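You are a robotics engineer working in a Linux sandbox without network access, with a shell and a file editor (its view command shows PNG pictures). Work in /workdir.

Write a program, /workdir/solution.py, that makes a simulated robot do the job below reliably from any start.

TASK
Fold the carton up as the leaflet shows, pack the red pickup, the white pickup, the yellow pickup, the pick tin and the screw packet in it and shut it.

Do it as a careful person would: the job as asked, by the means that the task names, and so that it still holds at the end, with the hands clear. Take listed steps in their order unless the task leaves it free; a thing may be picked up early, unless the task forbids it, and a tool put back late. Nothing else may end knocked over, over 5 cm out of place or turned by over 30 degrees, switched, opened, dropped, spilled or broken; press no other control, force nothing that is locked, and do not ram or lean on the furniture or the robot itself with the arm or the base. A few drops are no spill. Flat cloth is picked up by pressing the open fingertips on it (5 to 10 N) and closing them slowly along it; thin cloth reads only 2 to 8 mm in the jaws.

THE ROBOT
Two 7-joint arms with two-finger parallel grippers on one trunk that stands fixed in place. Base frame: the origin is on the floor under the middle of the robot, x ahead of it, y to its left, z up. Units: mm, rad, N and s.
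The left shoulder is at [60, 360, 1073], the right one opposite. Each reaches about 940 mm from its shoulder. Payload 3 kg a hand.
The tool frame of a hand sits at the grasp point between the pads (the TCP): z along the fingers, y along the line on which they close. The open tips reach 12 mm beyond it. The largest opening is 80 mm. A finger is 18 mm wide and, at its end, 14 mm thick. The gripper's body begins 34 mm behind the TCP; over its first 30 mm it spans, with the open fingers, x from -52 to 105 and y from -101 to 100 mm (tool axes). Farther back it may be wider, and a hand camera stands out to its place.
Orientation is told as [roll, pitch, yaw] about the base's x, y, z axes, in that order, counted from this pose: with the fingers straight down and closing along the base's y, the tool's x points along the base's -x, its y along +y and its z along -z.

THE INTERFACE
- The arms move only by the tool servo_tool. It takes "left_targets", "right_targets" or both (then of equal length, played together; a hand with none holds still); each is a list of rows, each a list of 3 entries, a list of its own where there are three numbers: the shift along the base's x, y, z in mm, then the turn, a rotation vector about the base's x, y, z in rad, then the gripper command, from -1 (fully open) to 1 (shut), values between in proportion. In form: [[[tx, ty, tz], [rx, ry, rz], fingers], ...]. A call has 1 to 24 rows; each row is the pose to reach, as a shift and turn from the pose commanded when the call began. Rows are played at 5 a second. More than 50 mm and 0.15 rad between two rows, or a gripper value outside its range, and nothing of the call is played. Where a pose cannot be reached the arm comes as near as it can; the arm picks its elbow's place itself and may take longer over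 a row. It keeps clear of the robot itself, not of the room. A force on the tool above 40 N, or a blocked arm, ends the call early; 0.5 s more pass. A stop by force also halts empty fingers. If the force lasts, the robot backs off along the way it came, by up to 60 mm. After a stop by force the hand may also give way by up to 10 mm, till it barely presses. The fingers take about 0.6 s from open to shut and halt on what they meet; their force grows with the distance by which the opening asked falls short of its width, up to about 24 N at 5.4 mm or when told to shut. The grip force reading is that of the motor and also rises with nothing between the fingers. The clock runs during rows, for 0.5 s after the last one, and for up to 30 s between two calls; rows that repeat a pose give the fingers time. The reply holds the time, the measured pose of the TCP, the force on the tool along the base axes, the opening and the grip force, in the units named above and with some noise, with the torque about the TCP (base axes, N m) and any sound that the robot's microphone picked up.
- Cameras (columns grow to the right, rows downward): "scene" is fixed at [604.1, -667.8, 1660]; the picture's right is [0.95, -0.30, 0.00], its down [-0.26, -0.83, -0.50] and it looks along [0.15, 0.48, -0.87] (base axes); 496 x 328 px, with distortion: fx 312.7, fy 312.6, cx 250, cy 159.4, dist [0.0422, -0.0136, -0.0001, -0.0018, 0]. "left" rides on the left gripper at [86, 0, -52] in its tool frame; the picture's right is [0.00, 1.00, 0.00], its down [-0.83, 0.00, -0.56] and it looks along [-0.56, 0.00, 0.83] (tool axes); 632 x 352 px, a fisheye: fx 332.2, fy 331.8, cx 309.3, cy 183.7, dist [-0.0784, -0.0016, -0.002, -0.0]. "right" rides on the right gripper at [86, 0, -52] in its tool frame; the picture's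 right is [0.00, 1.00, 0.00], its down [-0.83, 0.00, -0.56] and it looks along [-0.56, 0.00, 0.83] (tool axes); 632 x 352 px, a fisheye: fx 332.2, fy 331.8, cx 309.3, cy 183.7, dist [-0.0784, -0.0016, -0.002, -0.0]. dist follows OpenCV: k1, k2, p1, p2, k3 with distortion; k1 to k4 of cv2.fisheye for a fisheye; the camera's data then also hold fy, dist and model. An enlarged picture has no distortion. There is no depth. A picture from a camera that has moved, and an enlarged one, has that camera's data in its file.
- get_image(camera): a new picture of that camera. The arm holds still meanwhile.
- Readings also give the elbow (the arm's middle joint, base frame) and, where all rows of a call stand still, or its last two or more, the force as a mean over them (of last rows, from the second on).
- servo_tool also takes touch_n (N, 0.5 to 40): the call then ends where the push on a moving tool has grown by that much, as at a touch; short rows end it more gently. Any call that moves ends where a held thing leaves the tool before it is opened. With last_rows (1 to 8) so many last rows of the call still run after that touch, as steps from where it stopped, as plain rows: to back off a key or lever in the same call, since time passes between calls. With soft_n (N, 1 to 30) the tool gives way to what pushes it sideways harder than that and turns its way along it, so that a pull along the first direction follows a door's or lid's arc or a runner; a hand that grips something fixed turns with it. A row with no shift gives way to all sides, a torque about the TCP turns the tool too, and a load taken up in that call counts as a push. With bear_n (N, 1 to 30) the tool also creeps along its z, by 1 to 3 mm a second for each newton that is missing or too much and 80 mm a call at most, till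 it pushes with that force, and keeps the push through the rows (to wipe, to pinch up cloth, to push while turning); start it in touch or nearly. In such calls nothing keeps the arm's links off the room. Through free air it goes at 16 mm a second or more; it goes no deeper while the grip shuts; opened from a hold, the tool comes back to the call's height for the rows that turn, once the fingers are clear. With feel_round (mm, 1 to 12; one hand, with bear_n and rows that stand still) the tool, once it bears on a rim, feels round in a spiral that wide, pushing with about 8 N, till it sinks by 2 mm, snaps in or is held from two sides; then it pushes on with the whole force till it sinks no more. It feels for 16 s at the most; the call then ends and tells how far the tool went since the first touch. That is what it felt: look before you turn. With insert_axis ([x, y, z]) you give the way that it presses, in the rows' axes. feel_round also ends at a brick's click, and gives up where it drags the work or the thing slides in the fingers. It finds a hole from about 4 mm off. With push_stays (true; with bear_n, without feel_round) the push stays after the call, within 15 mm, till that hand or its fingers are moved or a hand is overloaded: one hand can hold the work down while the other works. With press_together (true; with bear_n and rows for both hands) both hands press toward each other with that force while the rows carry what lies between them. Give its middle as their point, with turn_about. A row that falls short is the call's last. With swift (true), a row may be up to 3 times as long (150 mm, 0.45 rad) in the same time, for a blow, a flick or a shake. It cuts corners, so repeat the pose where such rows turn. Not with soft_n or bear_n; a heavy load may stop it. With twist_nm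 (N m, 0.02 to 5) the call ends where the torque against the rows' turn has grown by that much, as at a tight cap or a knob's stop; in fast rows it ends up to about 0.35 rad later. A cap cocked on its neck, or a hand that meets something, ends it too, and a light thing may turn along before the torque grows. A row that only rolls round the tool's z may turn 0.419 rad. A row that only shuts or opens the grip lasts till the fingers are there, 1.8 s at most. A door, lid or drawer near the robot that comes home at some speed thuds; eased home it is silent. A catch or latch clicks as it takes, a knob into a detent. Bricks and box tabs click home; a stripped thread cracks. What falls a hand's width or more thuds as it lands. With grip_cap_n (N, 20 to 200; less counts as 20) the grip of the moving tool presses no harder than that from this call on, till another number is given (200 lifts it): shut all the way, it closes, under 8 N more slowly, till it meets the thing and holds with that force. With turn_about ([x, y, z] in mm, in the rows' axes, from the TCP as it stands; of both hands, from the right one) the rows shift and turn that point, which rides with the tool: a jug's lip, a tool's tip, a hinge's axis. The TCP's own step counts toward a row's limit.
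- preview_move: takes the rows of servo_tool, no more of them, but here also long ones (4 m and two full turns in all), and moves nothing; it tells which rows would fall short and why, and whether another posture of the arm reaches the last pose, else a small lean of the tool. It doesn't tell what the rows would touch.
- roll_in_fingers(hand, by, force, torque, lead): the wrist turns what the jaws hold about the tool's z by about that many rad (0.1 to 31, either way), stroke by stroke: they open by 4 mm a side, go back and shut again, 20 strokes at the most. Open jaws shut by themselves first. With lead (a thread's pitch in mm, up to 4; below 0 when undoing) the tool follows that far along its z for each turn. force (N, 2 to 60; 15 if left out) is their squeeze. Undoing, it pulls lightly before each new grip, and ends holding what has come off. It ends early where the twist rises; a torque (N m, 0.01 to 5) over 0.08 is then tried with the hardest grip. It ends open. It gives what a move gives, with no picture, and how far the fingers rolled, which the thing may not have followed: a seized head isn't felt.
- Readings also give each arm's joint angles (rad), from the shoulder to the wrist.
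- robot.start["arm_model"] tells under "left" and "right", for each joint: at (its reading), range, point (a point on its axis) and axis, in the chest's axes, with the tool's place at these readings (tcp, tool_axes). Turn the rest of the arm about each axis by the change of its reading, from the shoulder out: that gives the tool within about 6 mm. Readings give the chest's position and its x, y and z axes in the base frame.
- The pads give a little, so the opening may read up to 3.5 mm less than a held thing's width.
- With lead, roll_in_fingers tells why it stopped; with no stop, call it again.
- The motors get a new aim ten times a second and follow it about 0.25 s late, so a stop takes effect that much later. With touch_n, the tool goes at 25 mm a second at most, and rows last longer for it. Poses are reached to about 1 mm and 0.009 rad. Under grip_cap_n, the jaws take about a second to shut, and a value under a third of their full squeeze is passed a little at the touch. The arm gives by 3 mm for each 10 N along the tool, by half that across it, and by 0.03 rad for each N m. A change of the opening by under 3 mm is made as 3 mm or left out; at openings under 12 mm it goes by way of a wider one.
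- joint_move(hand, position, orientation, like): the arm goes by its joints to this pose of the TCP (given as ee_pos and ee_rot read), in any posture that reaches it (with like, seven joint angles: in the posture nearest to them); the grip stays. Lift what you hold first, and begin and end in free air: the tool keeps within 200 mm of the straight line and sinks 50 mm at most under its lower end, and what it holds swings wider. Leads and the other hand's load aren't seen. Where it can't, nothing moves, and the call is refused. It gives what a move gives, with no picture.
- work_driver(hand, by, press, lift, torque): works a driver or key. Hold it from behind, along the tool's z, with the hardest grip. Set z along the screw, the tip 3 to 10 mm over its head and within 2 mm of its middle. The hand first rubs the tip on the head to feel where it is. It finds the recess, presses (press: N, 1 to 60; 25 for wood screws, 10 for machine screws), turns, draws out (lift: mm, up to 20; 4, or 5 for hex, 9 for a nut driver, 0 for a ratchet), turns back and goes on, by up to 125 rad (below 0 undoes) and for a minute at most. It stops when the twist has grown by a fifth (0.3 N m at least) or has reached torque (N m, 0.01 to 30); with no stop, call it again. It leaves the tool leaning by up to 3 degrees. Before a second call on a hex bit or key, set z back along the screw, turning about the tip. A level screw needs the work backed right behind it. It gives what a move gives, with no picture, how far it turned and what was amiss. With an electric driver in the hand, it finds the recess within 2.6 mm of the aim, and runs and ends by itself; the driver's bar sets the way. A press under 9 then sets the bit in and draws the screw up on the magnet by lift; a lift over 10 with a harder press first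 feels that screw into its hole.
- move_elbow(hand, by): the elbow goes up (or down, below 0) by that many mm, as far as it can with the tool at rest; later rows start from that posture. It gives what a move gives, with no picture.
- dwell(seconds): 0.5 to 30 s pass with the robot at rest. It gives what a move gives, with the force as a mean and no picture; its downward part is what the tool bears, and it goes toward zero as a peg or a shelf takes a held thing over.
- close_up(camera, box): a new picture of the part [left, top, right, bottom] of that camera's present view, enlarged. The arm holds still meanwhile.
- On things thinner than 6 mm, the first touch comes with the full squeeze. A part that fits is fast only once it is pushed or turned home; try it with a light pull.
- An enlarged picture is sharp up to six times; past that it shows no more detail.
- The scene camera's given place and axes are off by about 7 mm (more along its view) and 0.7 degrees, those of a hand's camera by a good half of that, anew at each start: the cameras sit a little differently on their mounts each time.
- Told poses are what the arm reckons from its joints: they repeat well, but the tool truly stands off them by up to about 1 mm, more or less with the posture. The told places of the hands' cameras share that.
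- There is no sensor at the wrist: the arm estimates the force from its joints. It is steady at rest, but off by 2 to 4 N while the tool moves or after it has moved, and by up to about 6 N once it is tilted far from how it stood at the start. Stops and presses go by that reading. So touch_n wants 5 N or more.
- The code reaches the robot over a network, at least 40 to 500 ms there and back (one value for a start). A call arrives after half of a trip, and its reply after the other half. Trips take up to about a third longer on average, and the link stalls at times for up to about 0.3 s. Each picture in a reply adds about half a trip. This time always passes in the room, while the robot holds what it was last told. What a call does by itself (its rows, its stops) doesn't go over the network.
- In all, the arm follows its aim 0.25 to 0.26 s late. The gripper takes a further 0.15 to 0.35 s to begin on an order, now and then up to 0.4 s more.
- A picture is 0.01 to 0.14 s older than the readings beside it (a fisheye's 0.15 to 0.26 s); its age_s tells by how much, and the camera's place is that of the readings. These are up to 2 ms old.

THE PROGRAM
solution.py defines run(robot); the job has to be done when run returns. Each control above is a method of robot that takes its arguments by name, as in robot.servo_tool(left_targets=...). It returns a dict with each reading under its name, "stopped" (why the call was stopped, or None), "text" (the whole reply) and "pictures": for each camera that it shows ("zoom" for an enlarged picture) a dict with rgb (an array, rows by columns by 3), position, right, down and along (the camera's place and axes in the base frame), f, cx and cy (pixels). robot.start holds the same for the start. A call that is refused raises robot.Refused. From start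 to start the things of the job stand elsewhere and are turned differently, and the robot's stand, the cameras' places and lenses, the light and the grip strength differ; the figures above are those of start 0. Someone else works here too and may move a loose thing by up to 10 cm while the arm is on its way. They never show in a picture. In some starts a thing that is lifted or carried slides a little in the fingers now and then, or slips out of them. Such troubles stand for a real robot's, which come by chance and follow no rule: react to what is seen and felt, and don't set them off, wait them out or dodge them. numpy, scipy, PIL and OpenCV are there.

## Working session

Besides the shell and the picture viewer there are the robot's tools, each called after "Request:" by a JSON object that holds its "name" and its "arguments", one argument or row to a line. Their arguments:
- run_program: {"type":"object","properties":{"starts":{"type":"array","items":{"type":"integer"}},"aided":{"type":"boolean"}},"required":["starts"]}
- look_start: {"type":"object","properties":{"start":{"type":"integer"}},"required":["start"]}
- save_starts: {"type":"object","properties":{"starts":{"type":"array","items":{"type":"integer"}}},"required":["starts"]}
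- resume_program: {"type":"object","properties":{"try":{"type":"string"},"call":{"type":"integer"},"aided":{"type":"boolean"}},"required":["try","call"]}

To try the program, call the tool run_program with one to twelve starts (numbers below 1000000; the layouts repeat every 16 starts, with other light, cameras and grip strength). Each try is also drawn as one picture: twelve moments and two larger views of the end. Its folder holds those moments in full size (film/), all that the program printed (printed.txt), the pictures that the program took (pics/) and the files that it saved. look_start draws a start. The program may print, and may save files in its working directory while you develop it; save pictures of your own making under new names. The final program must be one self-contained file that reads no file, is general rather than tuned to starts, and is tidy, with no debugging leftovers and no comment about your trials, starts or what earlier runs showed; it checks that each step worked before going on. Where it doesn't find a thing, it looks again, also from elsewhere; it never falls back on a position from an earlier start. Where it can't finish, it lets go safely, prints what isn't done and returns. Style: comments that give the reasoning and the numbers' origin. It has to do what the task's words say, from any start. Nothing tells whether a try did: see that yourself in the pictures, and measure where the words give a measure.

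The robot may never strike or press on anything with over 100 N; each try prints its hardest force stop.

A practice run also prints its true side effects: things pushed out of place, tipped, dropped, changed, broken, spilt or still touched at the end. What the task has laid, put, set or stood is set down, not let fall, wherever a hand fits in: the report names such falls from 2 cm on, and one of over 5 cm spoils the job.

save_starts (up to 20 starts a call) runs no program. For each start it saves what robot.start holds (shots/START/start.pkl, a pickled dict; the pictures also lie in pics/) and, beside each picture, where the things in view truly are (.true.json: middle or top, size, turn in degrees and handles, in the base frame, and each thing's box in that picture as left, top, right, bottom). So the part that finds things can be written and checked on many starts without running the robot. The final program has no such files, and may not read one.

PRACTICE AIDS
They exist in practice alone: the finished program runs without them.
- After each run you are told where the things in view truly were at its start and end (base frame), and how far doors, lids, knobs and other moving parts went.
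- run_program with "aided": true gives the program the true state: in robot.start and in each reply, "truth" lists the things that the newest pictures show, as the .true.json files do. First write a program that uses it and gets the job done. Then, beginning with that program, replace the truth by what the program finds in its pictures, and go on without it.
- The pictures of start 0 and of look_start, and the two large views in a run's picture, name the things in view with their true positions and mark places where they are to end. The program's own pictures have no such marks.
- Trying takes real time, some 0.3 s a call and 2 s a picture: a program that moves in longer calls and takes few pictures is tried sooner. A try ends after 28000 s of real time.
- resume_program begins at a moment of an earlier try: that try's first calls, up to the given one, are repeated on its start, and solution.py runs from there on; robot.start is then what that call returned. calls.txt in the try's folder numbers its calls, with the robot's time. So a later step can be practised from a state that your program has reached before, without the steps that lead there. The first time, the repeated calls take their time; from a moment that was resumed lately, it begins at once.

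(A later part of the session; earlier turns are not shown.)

```bash
cd /workdir; cat src/f_tray.py
```

```text
LATCHED = {'front': 89.5, 'top': 88, 'inner': 92,
           **{(name, s): 90 for name in ('side', 'front ear') for s in (NEAR, FAR)}}


class TrayFolder(Bench):
    """Steps 2 to 6 of the leaflet.

    A crease that is held for some seconds springs back to about 0.66 of its angle less 12 degrees,
    so each panel is bent well past where it is to stand.
    """

    LOOKS = {RIGHT: ((0, -100, 150), (90, 0, -15)), LEFT: ((0, 150, 150), (-90, 0, 5))}

    # Ways to hold the blank down: hand, point, tool angles, opening. Two fingers far apart keep it from turning.
    ON_INNER_WALL = LEFT, (0, 163, CARD), (-90, 0, 13), OPEN
    ON_BACK_WALL = RIGHT, (0, -124, CARD), (90, 0, -15), OPEN
    ON_BASE = RIGHT, (25, -50, CARD), (90, -10, -9), 0      # leaning, its body fits inside one side and over the other

    def look_held(self, hold, scans):
        """Have the blank held down in this way, and look at it with the hand that is free to work."""
        holder, point, angles, opening = hold
        hand = LEFT if holder == RIGHT else RIGHT
        if self.pressing.get(holder) != point:
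            for busy in list(self.pressing):
                self.lift_off(busy, 100)
            self.hands.travel(hand, self.carton.place(*self.LOOKS[hand][0]), self.axes(*self.LOOKS[hand][1]), OPEN,
                              self.height(110))
            if hold == self.ON_BASE:    # with its elbow out, the right wrist leaves room for the left hand
                self.hands.travel(RIGHT, self.carton.place(*point) + UP * 130, self.axes(*angles), 0, self.height(110))
                self.hands.swing_elbow(RIGHT, 0.7 - self.hands.reading['right_joint angles'][2])
            self.press(holder, point, self.axes(*angles), opening, 25)
        sides = [('side', s) for s in (NEAR, FAR) if self.carton['side', s] > 10]
        self.observe(hand, *self.LOOKS[hand], scans, [side for side in sides if side not in scans])

    def stands(self, hold, crease, least):
        self.look_held(hold, {crease: (-14, 104)})
        return self.carton[crease] >= least

    # -- step 2: the sides

    def at_side(self, s, y, axes, angle, overlap, push):
        """The TCP that has the fingers against a side's edge at this angle, reaching `overlap` past that edge."""
        out = s * self.carton.axes[:, 0]
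        lean = math.degrees(math.asin(axes[:, 2] @ out))
        tip = (self.carton.place(s * HALF, y, CARD / 2) + 49 * swing(out, UP, angle)
               + CARD / 2 * swing(out, UP, angle - 90) - overlap * swing(out, UP, max(angle, 90 + lean))
               + push * swing(out, UP, max(180, angle + 90)))
        return tip - leading(axes, -out - UP / 2), axes

    def start_far_side(self, attempt):
        """No finger gets under card that lies flat, but pushed against its edge, friction takes it up."""
        axes, push = self.axes(180, 0, -15), (9, 7, 10, 9)[attempt]
        start, _ = self.at_side(FAR, 62, axes, 0, 0, -6)
        self.hands.travel(RIGHT, start + UP * 25, axes, 0, self.height(80))
        rise = [to(*self.at_side(FAR, 62, axes, a, max(0, a - 25) * 0.12, push * min(1, 1.3 - a / 90)), mm=2.5)
                for a in np.linspace(0, 62, 10)[1:]]
        clear = rise[-1][0] + self.carton.axes[:, 0] * 30 + UP * 5
        self.hands.go(RIGHT, to(start + UP * 6, mm=15), to(start - UP * 0.9, mm=1.5),
                      to(*self.at_side(FAR, 62, axes, 0, 0.7, push), mm=2, wait=0.4), *rise,
                      to(clear, mm=6), to(clear + UP * 50))

    def fold_side(self, s):
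        """Bend a side as far as its ears allow (140 degrees), which leaves it standing at about 80."""
        def pose(angle, push):
            # The near side hangs over the table's edge, and a finger that leans out wedges under it a little.
            # The wrist can't lean more than this so close to the robot.
            flat = np.interp(angle, (10, 45), (1, 0)) if s == NEAR else 0
            return self.at_side(s, 45, self.axes(90, -11 * flat, -18), angle, 9 + 4 * flat, push + 3 * flat)

        now = self.carton['side', s]
        self.hands.travel(RIGHT, *pose(now, -13), 0, self.height(100))
        back = [to(*pose(a, 0), mm=10) for a in np.linspace(156, 76, 6)]
        self.hands.go(RIGHT, *[to(*pose(a, 2), mm=4, deg=3) for a in np.linspace(now, 156, 16)], to(wait=3), *back,
                      to(back[-1][0] + UP * 50 + self.carton.axes[:, 0] * s * 5))
        self.carton['side', s] = 80

    def fold_sides(self):
        def started():
            self.press(LEFT, (-35, 70, CARD), self.axes(-90, -8, 18), 0, 24)
            self.observe(RIGHT, (110, 0, 130), (180, 0, -15), {('side', FAR): (0, 60)})
            return self.carton['side', FAR] > 10

        self.achieve('lifting the far side', started, self.start_far_side, tries=4)
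        for s in (FAR, NEAR):
            self.achieve('folding a side up', lambda: self.stands(self.ON_INNER_WALL, ('side', s), 78),
                         lambda _: self.fold_side(s))

    # -- step 3: the ears

    def fold_ear(self, hand, axes, ear, height):
        """Sweep an ear round its upright crease with the side of the shut fingers."""
        s, end = ear[1], 1 if ear[0] == 'front ear' else -1
        crease = self.carton.place(s * 91, FRONT_EAR if end > 0 else BACK_EAR, 0)
        straight, inward = end * self.carton.axes[:, 1], -s * self.carton.axes[:, 0]
        corners = np.array([axes @ vec(x, y, z) for x in (-HALF_FINGER, HALF_FINGER)
                            for y in (-FINGER, FINGER) for z in (-5, TIP)])

        def tcp(angle, gap=0):
            way = swing(straight, inward, angle + 90)
            share = np.exp(corners @ way / 1.5)         # the corner that touches, changing over smoothly
            touching = share @ corners / share.sum()
            touching += way * ((corners @ way).max() - touching @ way)
            # Past square the finger slides up and toward the crease, or the ear's corner jams on the base.
            point = (crease + swing(straight, inward, angle) * np.interp(angle, (40, 90, 140), (45, 33, 38))
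                     - way * (gap + CARD / 2) - touching)
            tip = self.height(np.interp(angle, (40, 100, 108, 135), (height - 8, height + 4, height + 4, height - 12)))
            return vec(*point[:2], tip - leading(axes, -UP)[2])

        now = self.carton[ear] - 6
        self.hands.travel(hand, tcp(now, 14), axes, 0, self.height(100))
        most = 140 if end > 0 else 134      # a back ear is pinched square later; more here would bend the side out
        self.hands.go(hand, *[to(tcp(a), mm=7) for a in np.linspace(now, most, 19)], to(wait=3),
                      *[to(tcp(a), mm=10) for a in np.linspace(most, 56, 7)], to(tcp(56) + UP * 55))
        self.carton[ear] = 76

    def fold_ears(self):
        # At the far front ear the hand is turned so that its body passes the right hand, and leans to reach.
        for hand, s, end, angles, height in ((RIGHT, NEAR, -1, (90,), 25), (RIGHT, FAR, -1, (90,), 25),
                                             (LEFT, FAR, 1, (135, -12, 13), 29), (LEFT, NEAR, 1, (-90, 0, 10), 25)):
            ear = ('front ear' if end > 0 else 'back ear', s)
            hold = self.ON_BACK_WALL if hand == LEFT else self.ON_INNER_WALL
            self.achieve('folding an ear in', lambda: self.stands(hold, ear, 62),
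                         lambda _: self.fold_ear(hand, self.axes(*angles), ear, height))

    def stand_sides(self):
        """A crease stays anywhere in a band of some 12 degrees; the ears' sweeps leave the sides at its low end."""
        self.look_held(self.ON_INNER_WALL, {('side', s): (56, 100) for s in (NEAR, FAR)})
        for s in (NEAR, FAR):
            now, axes = self.carton['side', s], self.axes(90, 0, -18)
            clear = self.at_side(s, 0, axes, now, 12, -10)
            self.hands.travel(RIGHT, *clear, 0, self.height(100))
            self.hands.go(RIGHT, to(*self.at_side(s, 0, axes, 90, 12, 2), mm=3, wait=1), to(*clear, mm=5))
            self.carton['side', s] = 82

    # -- steps 4 to 6: the front wall, its top and the inner wall

    def start_front(self, _):
        """Hook the leaning fingers under the corner that hangs over the table's edge and raise the three panels."""
        axes = self.axes(-90, -40, 0)
        x, _, yaw = self.on_table()
        tip_x = min(-69, (170 * sin(yaw) - x) / cos(yaw) - 6)       # 6 mm short of the table
        if tip_x < -78:
            raise Trouble('the front wall no longer hangs over the edge')
        rise = (tip_x + 82) / math.tan(math.radians(40))            # from the tip up to where the card's edge rests

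        def tcp(angle, radius, x=tip_x, below=0):
            return (self.carton.place(x, HALF + radius * cos(angle), radius * sin(angle) - rise - below)
                    - axes @ vec(-HALF_FINGER, FINGER, TIP))

        self.hands.travel(LEFT, tcp(0, 84, -112, 9), axes, 0, self.height(100))
        self.hands.go(LEFT, to(tcp(0, 84, below=9), mm=8), to(tcp(0, 84), mm=3),
                      *[to(tcp(a, 84 - a / 12), mm=5) for a in np.linspace(0, 68, 9)[1:]], to(wait=2),
                      *[to(tcp(a, 84), mm=10) for a in (55, 40, 25, 14)], to(tcp(14, 84, -112), mm=10),
                      to(tcp(14, 84, -112) + UP * 70))
        self.carton.update(front=26, top=8, inner=3)

    def roll_front(self, _):
        """One finger raises the wall and lays its top over; then the other comes round outside and they pinch."""
        def finger(y, z, axes, opening=40, x=-35, corner=(0, FINGER / 2)):
            tcp = self.carton.place(x, y, z) - axes @ vec(corner[0], -opening / 2 - corner[1], TIP)
            return tcp, axes, opening

        def under_end(*angles):
            a, b, c = np.cumsum(angles)
            return (vec(0, HALF + 9, 0.5) + WALL * swing(EY, UP, a) + 6 * swing(EY, UP, b) + 49 * swing(EY, UP, c)
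                    + CARD / 2 * swing(EY, UP, c - 90) - 10 * swing(EY, UP, max(c, 90)))[1:]

        axes = self.axes(-90, -11, 10)
        now = [self.carton[name] for name in ('front', 'top', 'inner')]
        stages = [now] + [k for k in ((35, 22, 8), (49, 30, 10), (60, 30, 10), (70, 30, 8), (80, 28, 8), (87, 28, 8))
                          if sum(k) > sum(now) + 5]
        y, z = under_end(*now)
        self.hands.travel(LEFT, *finger(y + 10, z, axes), self.height(130))
        self.hands.go(LEFT, *[to(*finger(*under_end(*k), axes), mm=5) for k in stages])
        self.report('curl')
        # Pressed close to its creases, the wall's top bears on the ears and so draws the sides upright.
        for y, z in ((67, 77), (66, 66), (66, 57), (66, 49)):
            self.hands.go(LEFT, to(*finger(y, z, axes), mm=4))
            self.report(z)
        pivot = dict(x=-42, corner=(HALF_FINGER, FINGER))
        self.hands.go(LEFT, to(*finger(60, 50, axes, **pivot), mm=4), to(*finger(43, 52, axes, **pivot), mm=4))
        self.lift_off(RIGHT, 20)
        self.hands.go(RIGHT, to(self.carton.place(20, -120, 150)))
        self.hands.go(LEFT, *[to(*finger(43, 52, self.axes(-90 * t, -8 - 3 * t, 10 * t * t), **pivot), mm=8, deg=6)
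                              for t in np.linspace(1, 0, 10)])
        self.report('pivot')
        axes = self.axes(0, -5, 0)
        for y, z, opening in ((49, 43, 40), (49, 35, 40), (51, 28, 33), (55, 22, 28), (55, 14, 28)):
            self.hands.go(LEFT, to(*finger(y, z, axes, opening, x=-33), mm=3))
            self.report(z)
        tcp, _, _ = finger(72, 11, axes, 9, x=-33)
        self.hands.go(LEFT, to(tcp, opening=0, mm=3, wait=0.8))
        self.report('shut')
        for rock in (-7, 5, -7):        # rocking walks the tabs over the base; three layers of card are 9 mm
            if self.hands.width(LEFT) < 11:
                break
            self.hands.go(LEFT, to(axes=turn(self.carton.axes[:, 0] * rock) @ axes, deg=1.7), to(axes=axes, deg=1.7))
            self.report(f'rock {rock}')
        # The palm presses the wall's top down, so that the tabs drop into their slots.
        self.hands.go(LEFT, to(tcp - UP * 10, mm=2))
        self.report('press')
        self.hands.go(LEFT, to(opening=13, wait=0.4), to(tcp - UP * 18, mm=2))
        self.report('press more')
        self.hands.go(LEFT, to(tcp, mm=4), to(opening=40, wait=0.4), to(tcp + UP * 70, mm=25))
        self.carton.update(LATCHED)

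    def fold_front(self):
        chain = dict.fromkeys(('front', 'top', 'inner'), (0, 100))

        def started():
            self.look_held(self.ON_BASE, chain)
            return self.carton['front'] > 12

        def latched():
            if self.carton['inner'] > 80:       # if the tabs had missed, the three panels would have sprung open
                self.observe(LEFT, *self.LOOKS[LEFT], chain)
            return sum(self.carton[name] for name in chain) > 240

        self.achieve('lifting the front wall', started, self.start_front)
        self.achieve('rolling the front wall over', latched, self.roll_front, tries=1)
        self.carton.update(LATCHED)
```

```bash
cd /workdir; cat src/g_lid.py src/x_try.py src/z_dev.py; cat mk dr pr.sh
```

```text
def along(angle):
    """The way out along the back wall, lid or flap at this elevation, in the carton frame."""
    return vec(0, -cos(angle), sin(angle))


class LidFolder(TrayFolder):
    """Steps 7 and 8 of the leaflet. The left hand holds the tray by its front wall, and the right one folds."""

    # High on the wall, so that the hand's body clears the things beyond it when the tray is tilted.
    PINCH, PINCH_AXES = (0, 83.5, 44), pointing(0, -8)

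    def on_lid(self, back, lid, s, x=0, inside=0):
        """The point s along the lid and so far off its middle plane, with the back wall and the lid at these angles."""
        return self.carton.place(*(vec(x, -HALF, CARD / 2) + WALL * along(back) + s * along(back + lid)
                                   + inside * along(back + lid + 90)))

    def holds_tray(self):
        return self.hands.opening[LEFT] == 0 and 3 < self.hands.width(LEFT) < 13      # three layers of card

    def slide_tray(self, yaw):
        """Wholly onto the table, and as near to the things as there is room for at this turn."""
        goal = self.laid_at(98, min(self.room - 105 - HALF * abs(sin(yaw)), -130), yaw)
        self.hands.go(LEFT, to(goal.place(*self.PINCH), goal.axes @ self.PINCH_AXES, mm=15, deg=3))
        self.carton = goal

    def take_tray(self):
        if self.holds_tray():
            return
        self.observe(LEFT, *self.LOOKS[LEFT], {'back': (0, 60)})
        tcp = self.carton.place(*self.PINCH)
        self.hands.travel(LEFT, tcp + UP * 35, self.carton.axes @ self.PINCH_AXES, 34, self.height(110))
        self.hands.go(LEFT, to(tcp, mm=12), to(opening=0, wait=0.8))
        if not self.holds_tray():
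            raise Trouble('the front wall is not in the fingers')
        self.slide_tray(0)

    def lid_part_stands(self, crease, least, yaw=0, x=0, lowest=-2):
        """Look down on the lid from above x, with the tray turned so that the mat shows behind the part."""
        self.take_tray()
        self.slide_tray(yaw)
        self.observe(RIGHT, (x, -190, 270), (90, 0, 20), {'back': (-2, 60)} | {crease: (lowest, 104)}, over=220)
        return self.carton[crease] > least

    # -- step 7: the back wall

    def pinch_ear(self, s):
        """Squeeze a back ear against its side. One that stood short of square would jam the back wall."""
        axes = self.axes(90, 0, -18)
        crease = self.carton.place(s * HALF, BACK_EAR, 22)
        straight, inward = -self.carton.axes[:, 1], -s * self.carton.axes[:, 0]

        def pose(angle, gap=0):
            touch = 36 * swing(straight, inward, angle) + (CARD / 2 + gap) * swing(straight, inward, angle - 90)
            inner = touch @ inward - np.interp(angle, (80, 100), (FINGER, 0))       # the inner finger's pad
            outer = -CARD / 2 - np.interp(angle, (100, 125), (12, 0))
            tip = crease + straight * (touch @ straight + 8) + inward * (inner + outer) / 2
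            return tip - axes[:, 2] * TIP, axes, inner - outer

        now = min(self.carton['back ear', s] - 10, 68)
        tcp, _, opening = pose(now, 6)
        self.hands.travel(RIGHT, tcp - axes[:, 2] * 45, axes, opening, self.height(120))
        self.hands.go(RIGHT, to(tcp, mm=15), *[to(*pose(a), mm=6) for a in np.linspace(now, 125, 9)],
                      *[to(*pose(a), mm=4) for a in np.linspace(125, 162, 5)[1:]], to(wait=3),
                      *[to(*pose(a), mm=8) for a in np.linspace(162, 80, 7)[1:]], to(pose(80)[0] - axes[:, 2] * 60))
        self.carton['back ear', s] = 93

    def raise_back(self, _):
        """Tilt the tray, so that a finger gets under the flap's end; then swing the back wall up by it."""
        axes = self.axes(90, 0, -45)
        tip = axes @ vec(-HALF_FINGER, 0, TIP)
        edge, across = self.carton.place(0, HALF + CARD / 2, 0), self.carton.axes[:, 0]
        held, held_axes = self.hands.tcp[LEFT], self.hands.axes[LEFT]

        def tilted(angle):
            tilt = turn(-across * angle)
            return to(edge + tilt @ (held - edge), tilt @ held_axes, deg=2.3)

        def under(back, lid, s=183):
            return to(self.on_lid(back, lid, s, 20, -CARD / 2) - tip, mm=12)

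        self.hands.travel(RIGHT, self.carton.place(20, -370, 50) - tip, axes, 0, self.height(150))
        self.hands.go(LEFT, *[tilted(a) for a in (5, 10, 15, 20)])
        self.report('tilt', RIGHT, ('back', 'lid', 'flap'))
        self.hands.go(RIGHT, to(self.carton.place(20, -305, 70) - tip, mm=20),
                      to(self.carton.place(20, -296, 98) - tip, mm=10))
        self.report('under', RIGHT, ('back', 'lid', 'flap'))
        self.hands.together({LEFT: [tilted(a) for a in (15, 10, 5, 0)],
                             RIGHT: [to(self.hands.tcp[RIGHT] + (under(24, 3)[0] - self.hands.tcp[RIGHT]) * k / 4)
                                     for k in (1, 2, 3, 4)]})
        self.report('level', RIGHT, ('back', 'lid', 'flap'))
        self.hands.go(RIGHT, *[under(a, 3 + a / 9) for a in np.linspace(32, 88, 8)], to(wait=3))
        self.report('up', RIGHT, ('back', 'lid', 'flap'))
        self.hands.go(RIGHT, *[under(a, 3) for a in np.linspace(88, 26, 8)], to(under(26, 3)[0] - axes[:, 2] * 60))
        self.carton['back'] = 36

    def fold_back(self):
        def square(ear):
            self.take_tray()
            self.observe(RIGHT, *self.LOOKS[RIGHT], {ear: (56, 110)})
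            return self.carton[ear] > 88

        for s in (NEAR, FAR):
            self.achieve('squaring a back ear', lambda: square(('back ear', s)), lambda _: self.pinch_ear(s))
        self.achieve('raising the back wall', lambda: self.lid_part_stands('back', 22), self.raise_back)

    # -- step 8: the wings and the flap

    def twist_wing(self, s):
        """Take a wing by its corner, from the lid's free end, and turn it up as far as the hand's body lets it."""
        back, lid = self.carton['back'], self.carton['lid']
        ahead, inside = (self.carton.axes @ along(back + lid + a) for a in (0, 90))

        def pose(angle):
            out = swing(s * self.carton.axes[:, 0], inside, angle)
            z, x = -swing(ahead, out, 25), -s * swing(out, -ahead, 25)
            return self.on_lid(back, lid, 135, s * 82) + 33 * out, np.array([x, np.cross(z, x), z]).T

        now = self.carton['wing', s]
        tcp, axes = pose(now)
        self.hands.travel(RIGHT, tcp - axes[:, 2] * 55, axes, 50, self.height(240))
        self.hands.go(RIGHT, to(tcp, mm=15), to(opening=0, wait=0.8))
        self.report('grip', RIGHT, ('back', 'lid', ('wing', s)))
        self.hands.go(RIGHT, *[to(*pose(a), deg=6) for a in np.linspace(now, 110, 11)[1:]], to(wait=2))
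        self.report('turned', RIGHT, ('back', 'lid', ('wing', s)))
        tcp, axes = pose(58)
        self.hands.go(RIGHT, *[to(*pose(a), deg=6) for a in np.linspace(110, 58, 6)[1:]], to(opening=24, wait=0.6),
                      to(tcp - axes[:, 2] * 60, mm=20))
        self.carton['wing', s] = 58

    def press_wing(self, s):
        """One finger pins the lid to the table, and the hand turns about it till the other has laid the wing over."""
        span = OPEN + FINGER        # from the outer edge of the one fingertip to the inner edge of the other

        def pose(angle, back=0, lid=0, push=0, gap=0):
            reach = np.interp(angle, (60, 100, 150, 170), (31, 32, 34, 42))
            x = 82 + reach * cos(angle) + CARD / 2 * sin(angle) + gap + np.interp(angle, (50, 108), (9, 0)) - 22
            z = reach * sin(angle) - CARD / 2 * cos(angle) - CARD / 2 + push * 0.1
            y = unit(vec(s * x, math.sqrt(span ** 2 - x ** 2 - z ** 2), z)) * -s
            level = unit(np.cross(UP, y))
            x_axis = swing(level, np.cross(y, level), 6)
            axes = self.carton.axes @ turn(-EX * (back + lid)) @ np.array([x_axis, y, np.cross(x_axis, y)]).T
            pin = self.on_lid(back, lid, 150, s * 22, CARD / 2 - push * GIVE)
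            return pin - axes @ vec(-HALF_FINGER, s * (OPEN / 2 + FINGER), TIP), axes

        now, back, lid = max(self.carton['wing', s], 52), self.carton['back'], self.carton['lid']
        tcp, axes = pose(now, back, lid, gap=4)
        self.hands.travel(RIGHT, tcp - axes[:, 2] * 50, axes, OPEN, self.height(240))
        self.hands.go(RIGHT, *[to(*pose(now, back * k, lid * k, gap=4), mm=12) for k in np.linspace(1, 0.05, 7)],
                      to(*pose(now, push=16, gap=4), mm=2))
        self.report('pinned', RIGHT, ('back', 'lid', ('wing', s)))
        for part in ((now, 90), (90, 120), (120, 150), (150, 170)):
            self.hands.go(RIGHT, *[to(*pose(a, push=16), mm=4, deg=3) for a in np.linspace(*part, 4)])
            self.report(part[1], RIGHT, ('back', 'lid', ('wing', s)))
        self.hands.go(RIGHT, to(wait=3), *[to(*pose(a, push=16), deg=5) for a in np.linspace(170, 80, 8)],
                      *[to(*pose(80, a), mm=12) for a in np.linspace(0, 12, 3)])
        self.hands.go(RIGHT, to(self.hands.tcp[RIGHT] - self.hands.axes[RIGHT][:, 2] * 55))
        self.carton.update({('wing', s): 96, 'back': 2})

    def bend_flap(self, _):
        """Take the flap and bend it. It is left short of square, so that it rubs in the box and holds the lid shut."""
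        def pose(back, lid, flap):
            tcp = self.on_lid(back, lid, LID, 25) + self.carton.axes @ along(back + lid + flap) * 34
            return tcp, self.axes(0, 0, back + lid + flap - 90)

        now = vec(*(self.carton[name] for name in ('back', 'lid', 'flap')))
        tcp, axes = pose(*now)
        self.hands.travel(RIGHT, tcp - axes[:, 2] * 55, axes, 50, self.height(240))
        self.hands.go(RIGHT, to(tcp, mm=15), to(opening=0, wait=0.8))
        self.report('grip', RIGHT, ('back', 'lid', 'flap'))
        # The lid comes down a little meanwhile, or the wrist would lean into the left hand.
        bent, rest = vec(24, 0, 104), vec(36, 0, 56)
        self.hands.go(RIGHT, *[to(*pose(*k), mm=12) for k in np.linspace(now, bent, 13)], to(wait=3))
        self.report('bent', RIGHT, ('back', 'lid', 'flap'))
        tcp, axes = pose(*rest)
        self.hands.go(RIGHT, *[to(*pose(*k), mm=12) for k in np.linspace(bent, rest, 9)], to(opening=24, wait=0.6),
                      to(tcp - axes[:, 2] * 50, mm=20))
        self.carton.update(back=34, flap=56)

    def start_wings(self):
        for s, yaw in ((FAR, -22), (NEAR, 20)):     # turned, the far wing comes within reach
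            self.achieve('starting a wing', lambda: self.lid_part_stands(('wing', s), 48, yaw, 50 * s),
                         lambda _: self.twist_wing(s))

    def fold_wings(self):
        for s, yaw in ((NEAR, 20), (FAR, 0)):
            self.achieve('folding a wing in', lambda: self.lid_part_stands(('wing', s), 89, yaw, -20 * s, 40),
                         lambda _: self.press_wing(s))

    def fold_flap(self):
        self.achieve('raising the back wall again', lambda: self.lid_part_stands('back', 22), self.raise_back)
        self.achieve('bending the flap', lambda: self.lid_part_stands('flap', 45), self.bend_flap)


class Try(LidFolder):
    def board(self):
        for tcp, ang in (((720, 130, 950), (-90, 0, -15)), ((720, 100, 1000), (-90, 0, 0)), ((700, 100, 860), (-90, 0, 0))):
            v = self.view_from(LEFT, vec(*tcp), pointing(*ang))
            pickle.dump(dict(pic=v.picture, mount=v.mount, mat=self.mat[LEFT], truth=self.spy.truth), open('it%d.pkl' % self.spy.n, 'wb'))

# ================================================================ dev harness
import pickle, glob, copy, time
import sys,os; sys.path.insert(0,'/workdir'); import coll
QS=0; CL=12; TRACE={}
TN={'front':'front wall','top':'wall top','inner':'inner wall','back':'back wall','lid':'lid','flap':'lid flap'}
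for _s,_n in((NEAR,'right'),(FAR,'left')): TN.update({('side',_s):_n+' side',('front ear',_s):_n+' front ear',('back ear',_s):_n+' back ear',('wing',_s):_n+' lid wing'})
def short(k): return k[:2].upper() if isinstance(k,str) else ''.join(w[0] for w in k[0].split()).upper()+'nf'[k[1]>0]
def qs(r): return ' '.join(h[0].upper()+'['+' '.join('%.2f'%v for v in r[h+'_joint angles'])+']' for h in(LEFT,RIGHT))
def trace(fn,step,keys): TRACE[fn]=step,[k for n in keys.split() for k in TN if short(k)==n]
class Spy:
    def __init__(s,robot): s._r=robot; s.start=robot.start; s.Refused=robot.Refused; s.n=0; s.cl=99; s.w=[]; s.truth={}; s.fresh=set(); s.eat(robot.start)
    def eat(s,r):
        T=[t for t in r.get('truth') or [] if 'centre' in t]
        if T: s.fresh={t['name'] for t in T}
        for t in T: s.truth[t['name']]=t
        if r.get('stopped') and 'asked' not in r['stopped']: print('   STOP',r['stopped'][:110])
        for l in r.get('text','').split('\n'):
            if 'out of reach' in l or 'heard' in l or 'leant' in l: print('   NOTE',l[:170].replace('out of reach, approached as far as the arm can','short'),*([qs(r)] if 'reach' in l else []))
        if s.n and 'left_joint angles' in r:
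            cl=coll.clear(np.array(r['left_joint angles']),r['left_grip_width'],np.array(r['right_joint angles']),r['right_grip_width'])
            if cl[0]<CL and abs(cl[0]-s.cl)>3: print('   near',s.n,*cl)
            s.cl=cl[0]
            w=[h for h in(LEFT,RIGHT) if abs(r[h+'_joint angles'][2])>1.1 or abs(r[h+'_joint angles'][4])>2.3]
            if w!=s.w: s.w=w; print('   wound',s.n,w,qs(r))
        return r
    def __getattr__(s,k):
        f=getattr(s._r,k)
        def g(**kw): s.n+=1; return s.eat(f(**kw))
        return g
def true_carton(spy):
    T=spy.truth
    if 'carton' not in T: return None
    c=T['carton']; d=Carton.flat(*c['centre'][:2],740,wrap(c['yaw']-180))
    for k,n in TN.items():
        if 'carton '+n in T: d[k]=T['carton '+n].get('now',0)
    if 'carton lid' in T:
        q=d.axes.T@(vec(*T['carton lid']['centre'])-d.place(0,0,0)); e=lambda t:vec(0,-cos(t),sin(t))
        d['back']=min(np.arange(-10,100),key=lambda a:np.linalg.norm(vec(0,-86.5,1.5)+49.5*e(a)+81*e(a+d['lid'])-q))
    return d
def dev(Base):
    class Dev(Base):
        show=()
        def __init__(s,robot): s.spy=Spy(robot); s.data=[]; s.saved={}; s.seen=[]; super().__init__(s.spy); s.hook()
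        def hook(s):
            H=s.hands; tg=H.together
            def together(paths,**o):
                import traceback
                w=[f.name for f in traceback.extract_stack()]; k=next((k for k in TRACE if k in w and 'travel' not in w),None)
                if not k or o: return tg(paths,**o)
                step,keys=TRACE[k]; n=len(next(iter(paths.values())))
                for i in range(0,n,step):
                    tg({h:l[i:i+step] for h,l in paths.items()}); s.report(f'{k[:5]}{min(i+step,n)}',list(paths)[-1],keys)
            H.together=together
        def report(s,tag,hand=LEFT,keys=('front','top','inner',('side',NEAR),('side',FAR),('front ear',NEAR),('front ear',FAR))):
            t=true_carton(s.spy); f=lambda v:' '.join('%.0f'%x for x in v)
            print('  ',tag,f'e[{f(s.hands.lag(hand))}] F[{f(s.hands.force(hand))}] w{s.hands.width(hand):.0f}',*([f'{short(k)}{t[k]:.0f}' for k in keys]+['d',f([t[k]-s.carton[k] for k in('x','y','yaw')])] if t else []))
        def view(s,hand):
            v=super().view(hand); s.seen.append(v); return v
        def observe(s,hand,point,angles,scans=(),loose=(),**o):
            prior=Carton(s.carton); s.seen=[]
            try: v=super().observe(hand,point,angles,scans,loose,**o)
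            finally:
                t=true_carton(s.spy); s.data.append(dict(hand=hand,pics=[x.picture for x in s.seen],mount=dict(s.mount[hand]),mat=s.mat[hand],prior=dict(prior),scans=dict(scans),loose=list(loose),got=dict(s.carton),true=t and dict(t),stage=s.stage))
                pickle.dump(s.data[-1],open('obs%04d.pkl'%s.spy.n,'wb')); s.data.clear()
            c=s.carton; q=fit_carton([v],c,{'x':.01},reaches=(3,))[1]
            print(f'  see{s.spy.n} {hand[0]} q{q:.2f} {c["x"]:.0f} {c["y"]:.0f} {c["yaw"]:.1f}',*(['err',*['%.1f'%(c[k]-t[k]) for k in('x','y','yaw')]] if t else []),*[f'{short(k)}{c[k]:.0f}'+(f'/{t[k]:.0f}' if t else '') for k in [*scans,*loose]],*([qs(s.hands.reading)] if QS else []))
            return v
        def state(s):
            d={k:v for k,v in s.__dict__.items() if k not in('robot','hands','spy','data','saved','seen')}
            d={k:(('C',dict(v)) if isinstance(v,Carton) else v) for k,v in d.items()}
            return copy.deepcopy((d,s.hands.tcp,s.hands.axes,s.hands.opening,s.hands.clicks,s.spy.truth,s.spy.n))
        def key(s): r=s.hands.reading; return (r['clock'],*r['left_ee_pos'],*r['right_ee_pos'])
        def restore(s):
            k0=np.array(s.key()); ds=lambda k:np.linalg.norm((k-k0)*[.3,1,1,1,1,1,1])
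            for f in sorted(glob.glob('/workdir/runs/*/ckpt.pkl'),reverse=True):
                D=pickle.load(open(f,'rb')); k=min(D,key=ds)
                if ds(k)<1.2:
                    d,s.hands.tcp,s.hands.axes,s.hands.opening,s.hands.clicks,tr,s.spy.n=D[k]; s.spy.truth={**tr,**s.spy.truth}
                    s.__dict__.update({k:(Carton(v[1]) if isinstance(v,tuple) and v[0]=='C' else v) for k,v in d.items()}); s.pressing=s.pressing if isinstance(s.pressing,dict) else {h:(0,163,CARD) for h in s.pressing}; print('restored',f[14:-9],s.stage); return s.stage
            raise SystemExit('no checkpoint')
        def stages(s,names):
            names=names.split()
            if s.hands.reading['clock']>0: r=s.restore(); names=names[names.index(r):] if r in names[:-1] else names
            for n in names:
                s.stage=n; s.saved[s.key()]=s.state(); pickle.dump(s.saved,open('ckpt.pkl','wb')); print(f'== {n} call {s.spy.n} t{s.hands.reading["clock"]:.0f}')
                if n=='end': break
                try: getattr(s,n)()
                except Trouble as t: print('TROUBLE',t); break
                if n=='survey': print('   z %.2f'%s.carton['z'],'front %.0f %.1f'%(s.front['x'],s.front['yaw']),'room %.0f'%s.room,[round(float(v),1) for v in s.mount[RIGHT].values()])
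                if n=='calibrate_left': print('  ',[round(float(v),1) for v in s.mount[LEFT].values()])
    return Dev
#!/bin/bash
# mk Class "stages"
cd /workdir; cat src/[a-x]_*.py src/z_dev.py > solution.py
cat >> solution.py <<F
def run(robot):
    ${3:-pass}
    j=dev($1)(robot); j.stages("$2")
    pickle.dump(0,open('done.pkl','wb')); print('-'*2400)
F
#!/bin/bash
# dr Class "stages" "x y yaw room"...
c=$1; st=$2; shift 2; i=0; for a in "$@"; do python dry2.py $c "$st" $a > /tmp/dr$i 2>&1 & i=$((i+1)); done; wait; for k in $(seq 0 $((i-1))); do cat /tmp/dr$k; done
#!/bin/bash
# pr.sh [from-pattern] [width] : logs of the newest run(s)
n=$(ls -d /workdir/runs/* | tail -1 | xargs basename | cut -c1-3); n=${R:-$n}
for d in /workdir/runs/${n}_start${S:-*}; do echo "## $(basename $d)"; grep -v '^[.-]*$' $d/printed.txt | sed -n "/${1:-.}/,\$p" | cut -c1-${2:-150}; done
```

```bash
cd /workdir; cat p4.py; cat p5.py
```

```text
ITEMS={'pick tin':(47,16,(25,-50)),'screw packet':(36,16,(-38,-48)),'red pickup':(20,17,(42,20)),'white pickup':(20,17,(0,20)),'yellow pickup':(20,17,(-42,20))}
def pack(b,n):
    w,hgt,slot=ITEMS[n]; h=L; T=b.truth[n]; p=A(*T['centre'][:2],749+6+12.6); yaw=T['yaw']%180-180 if n!='pick tin' else -90
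    r=np.linalg.norm((p-SH[L])[:2])
    if r>800:
        d=A(-sin(yaw),cos(yaw),0); R=ori(yaw-90,*(-d[:2]*28)); at=lambda k,z:(A(*p[:2],749+z)+d*k-corner(R,-UP,30),R,G(30))
        b.go(h,*at(26,70)); b.go(h,*at(26,3),v=15); b.go(h,*at(26-(r-790)-12,3),v=5); b.go(h,b.p[h]+d*5+UP*60); b.look(L); print(n,T['centre'],'->',b.truth[n]['centre'],b.truth[n]['yaw'],b.truth[n]['tilt'])
        T=b.truth[n]; p=A(*T['centre'][:2],749+6+12.6); yaw=T['yaw']%180-180
    R=ori(yaw); b.go(h,p+UP*62,R,G(w+20)); b.go(h,p,v=15); b.go(h,g=1); b.go(h,p+UP*2); f0=b.note(b.r.dwell(seconds=1))['left_contact_force']
    b.go(h,p+UP*62,v=15); f1=b.note(b.r.dwell(seconds=1))['left_contact_force']; print(n,'w',b.last['left_grip_width'],f0,f1)
    c,C,W=frame(b); q=W(*slot,3+6+12.6); lean=np.interp(np.linalg.norm((q-SH[L])[:2]),[800,830],[0,14]); R=C@ori(-90,0,lean); q=q+UP*(1+lean*.35)
    b.go(h,q+UP*66,R,v=30); b.go(h,q+UP*8,v=15); b.go(h,q,v=3); s2(b,h,'down'); b.go(h,g=G(w+7)); b.go(h,q+UP*66,v=15); b.look(L)
    print('   at',(C.T@(A(*b.truth[n]['centre'])-frame(b)[0])).round(),b.truth[n]['yaw'],b.truth[n]['tilt'])
def on_lid(W,C,a,l,s,x,yaw,lean,w=76):
    """the +y finger's tip on the lid's outer face"""
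    R=C@ori(yaw,0,lean); n=C@e3(a+l+90)
    P=np.array([R@A(i,w/2+j,12.6) for i in(-9,9) for j in(0,13.6)]); o=P.mean(0); o=o+n*((P@n).max()-o@n)
    return W(*(lidpt(a,l,s)+x*EX))-n*1.5-o,R,G(w)
def astride(W,C,phi,gap=0,zr=38,w=76):
    """rear finger behind the back wall at height zr, front finger on the lid at elevation phi"""
    lam=phi+math.degrees(math.asin((1.5-(1.5+gap)*sin(phi)+(51-zr)*cos(phi))/w)); R=C@ori(0,0,-lam)
    return W(0,-88-gap,zr)-R@A(0,-w/2,12.6),R,G(w)
def steady2(b,F=10):
    c,C,W=frame(b); R=C@ori(-90,0,28); p=W(0,88,52.5)-R@A(-3,0,12.6)
    b.go(L,p+UP*35,R,-1); b.go(L,p+UP*5,v=15); b.go(L,p-UP*F*.6,v=2); s2(b,L,'steady')
def shut2(b):
    c,C,W=frame(b); tell=lambda k:s2(b,Rt,f'{k} BW{bw(b)}'); at=lambda *k:on_lid(W,C,*k)
    p,R,g=at(26,3,142,-45,90,-48); b.go(Rt,p-R[:,2]*50,R,g); b.go(Rt,p,v=20)
    b.play({Rt:[at(a,l,142,-45,90,-48) for a,l in((35,4),(50,8),(65,10),(78,14),(88,22))]},v=12); tell('70')
    b.play({Rt:[at(88,22+4*t,142,-45*(1-t),90*(1-t),-48) for t in np.linspace(0,1,7)]},v=12); tell('turned')
    b.play({Rt:[at(89,26+14*t,142-72*t,0,0,-48-3*t) for t in np.linspace(0,1,5)]},v=8); tell('slid')
    b.play({Rt:[astride(W,C,47,6,42)]},v=4,w=.04); tell('47')
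    free(b,L,5); b.go(L,W(0,150,90),C@ori(-90,0,20),-1); tell('left off')
    b.play({Rt:[astride(W,C,*k) for k in((40,5,41),(32,4,40),(26,2,39),(22,1,38))]},v=3,w=.04); tell('fork'); b.look(L)
    return c,C,W
def tuck2(b,c,C,W):
    tell=lambda k:s2(b,Rt,f'{k} BW{bw(b)}'); at=lambda phi,gap=1:astride(W,C,phi,gap)
    R=C@ori(-90,0,20)
    def edge(phi,lf,r,pre):
        q=lidpt(88,92-phi,162)+r*e3(180-phi+lf)-1.5*e3(270-phi+lf)-A(0,pre,0)
        return W(*q)-R@A(-9,0,12.6),R,-1
    b.go(L,*edge(22,56,32,-20),v=20); b.go(L,*edge(22,56,32,0),v=5); s2(b,L,'at')
    for k in((72,2),(88,4),(103,6)): b.go(L,*edge(22,k[0],32,k[1]),v=3); s2(b,L,f'{k} BW{bw(b)}')
    b.look(L)
    for phi,lf,r in((17,101,33),(13,98,24),(10,92,17)):
        b.play({Rt:[at(phi-1.5)],L:[edge(phi,lf,r,6)]},v=2,w=.03); tell(phi); s2(b,L)
    b.look(L)
    b.go(L,b.p[L]+C@A(0,25,4),v=3); b.go(L,b.p[L]+C@A(0,50,20)); b.look(L); tell('left off')
    for phi in(4,-1,-4,-7): b.play({Rt:[at(phi)]},v=2,w=.03); tell(phi)
    b.go(Rt,b.p[Rt]+A(0,-5,10),v=2); tell('ease'); b.go(Rt,b.p[Rt]+A(0,-10,60),v=10); tell('off')
    for i in range(2): b.note(b.r.dwell(seconds=20)); b.look(L); tell('wait')
```

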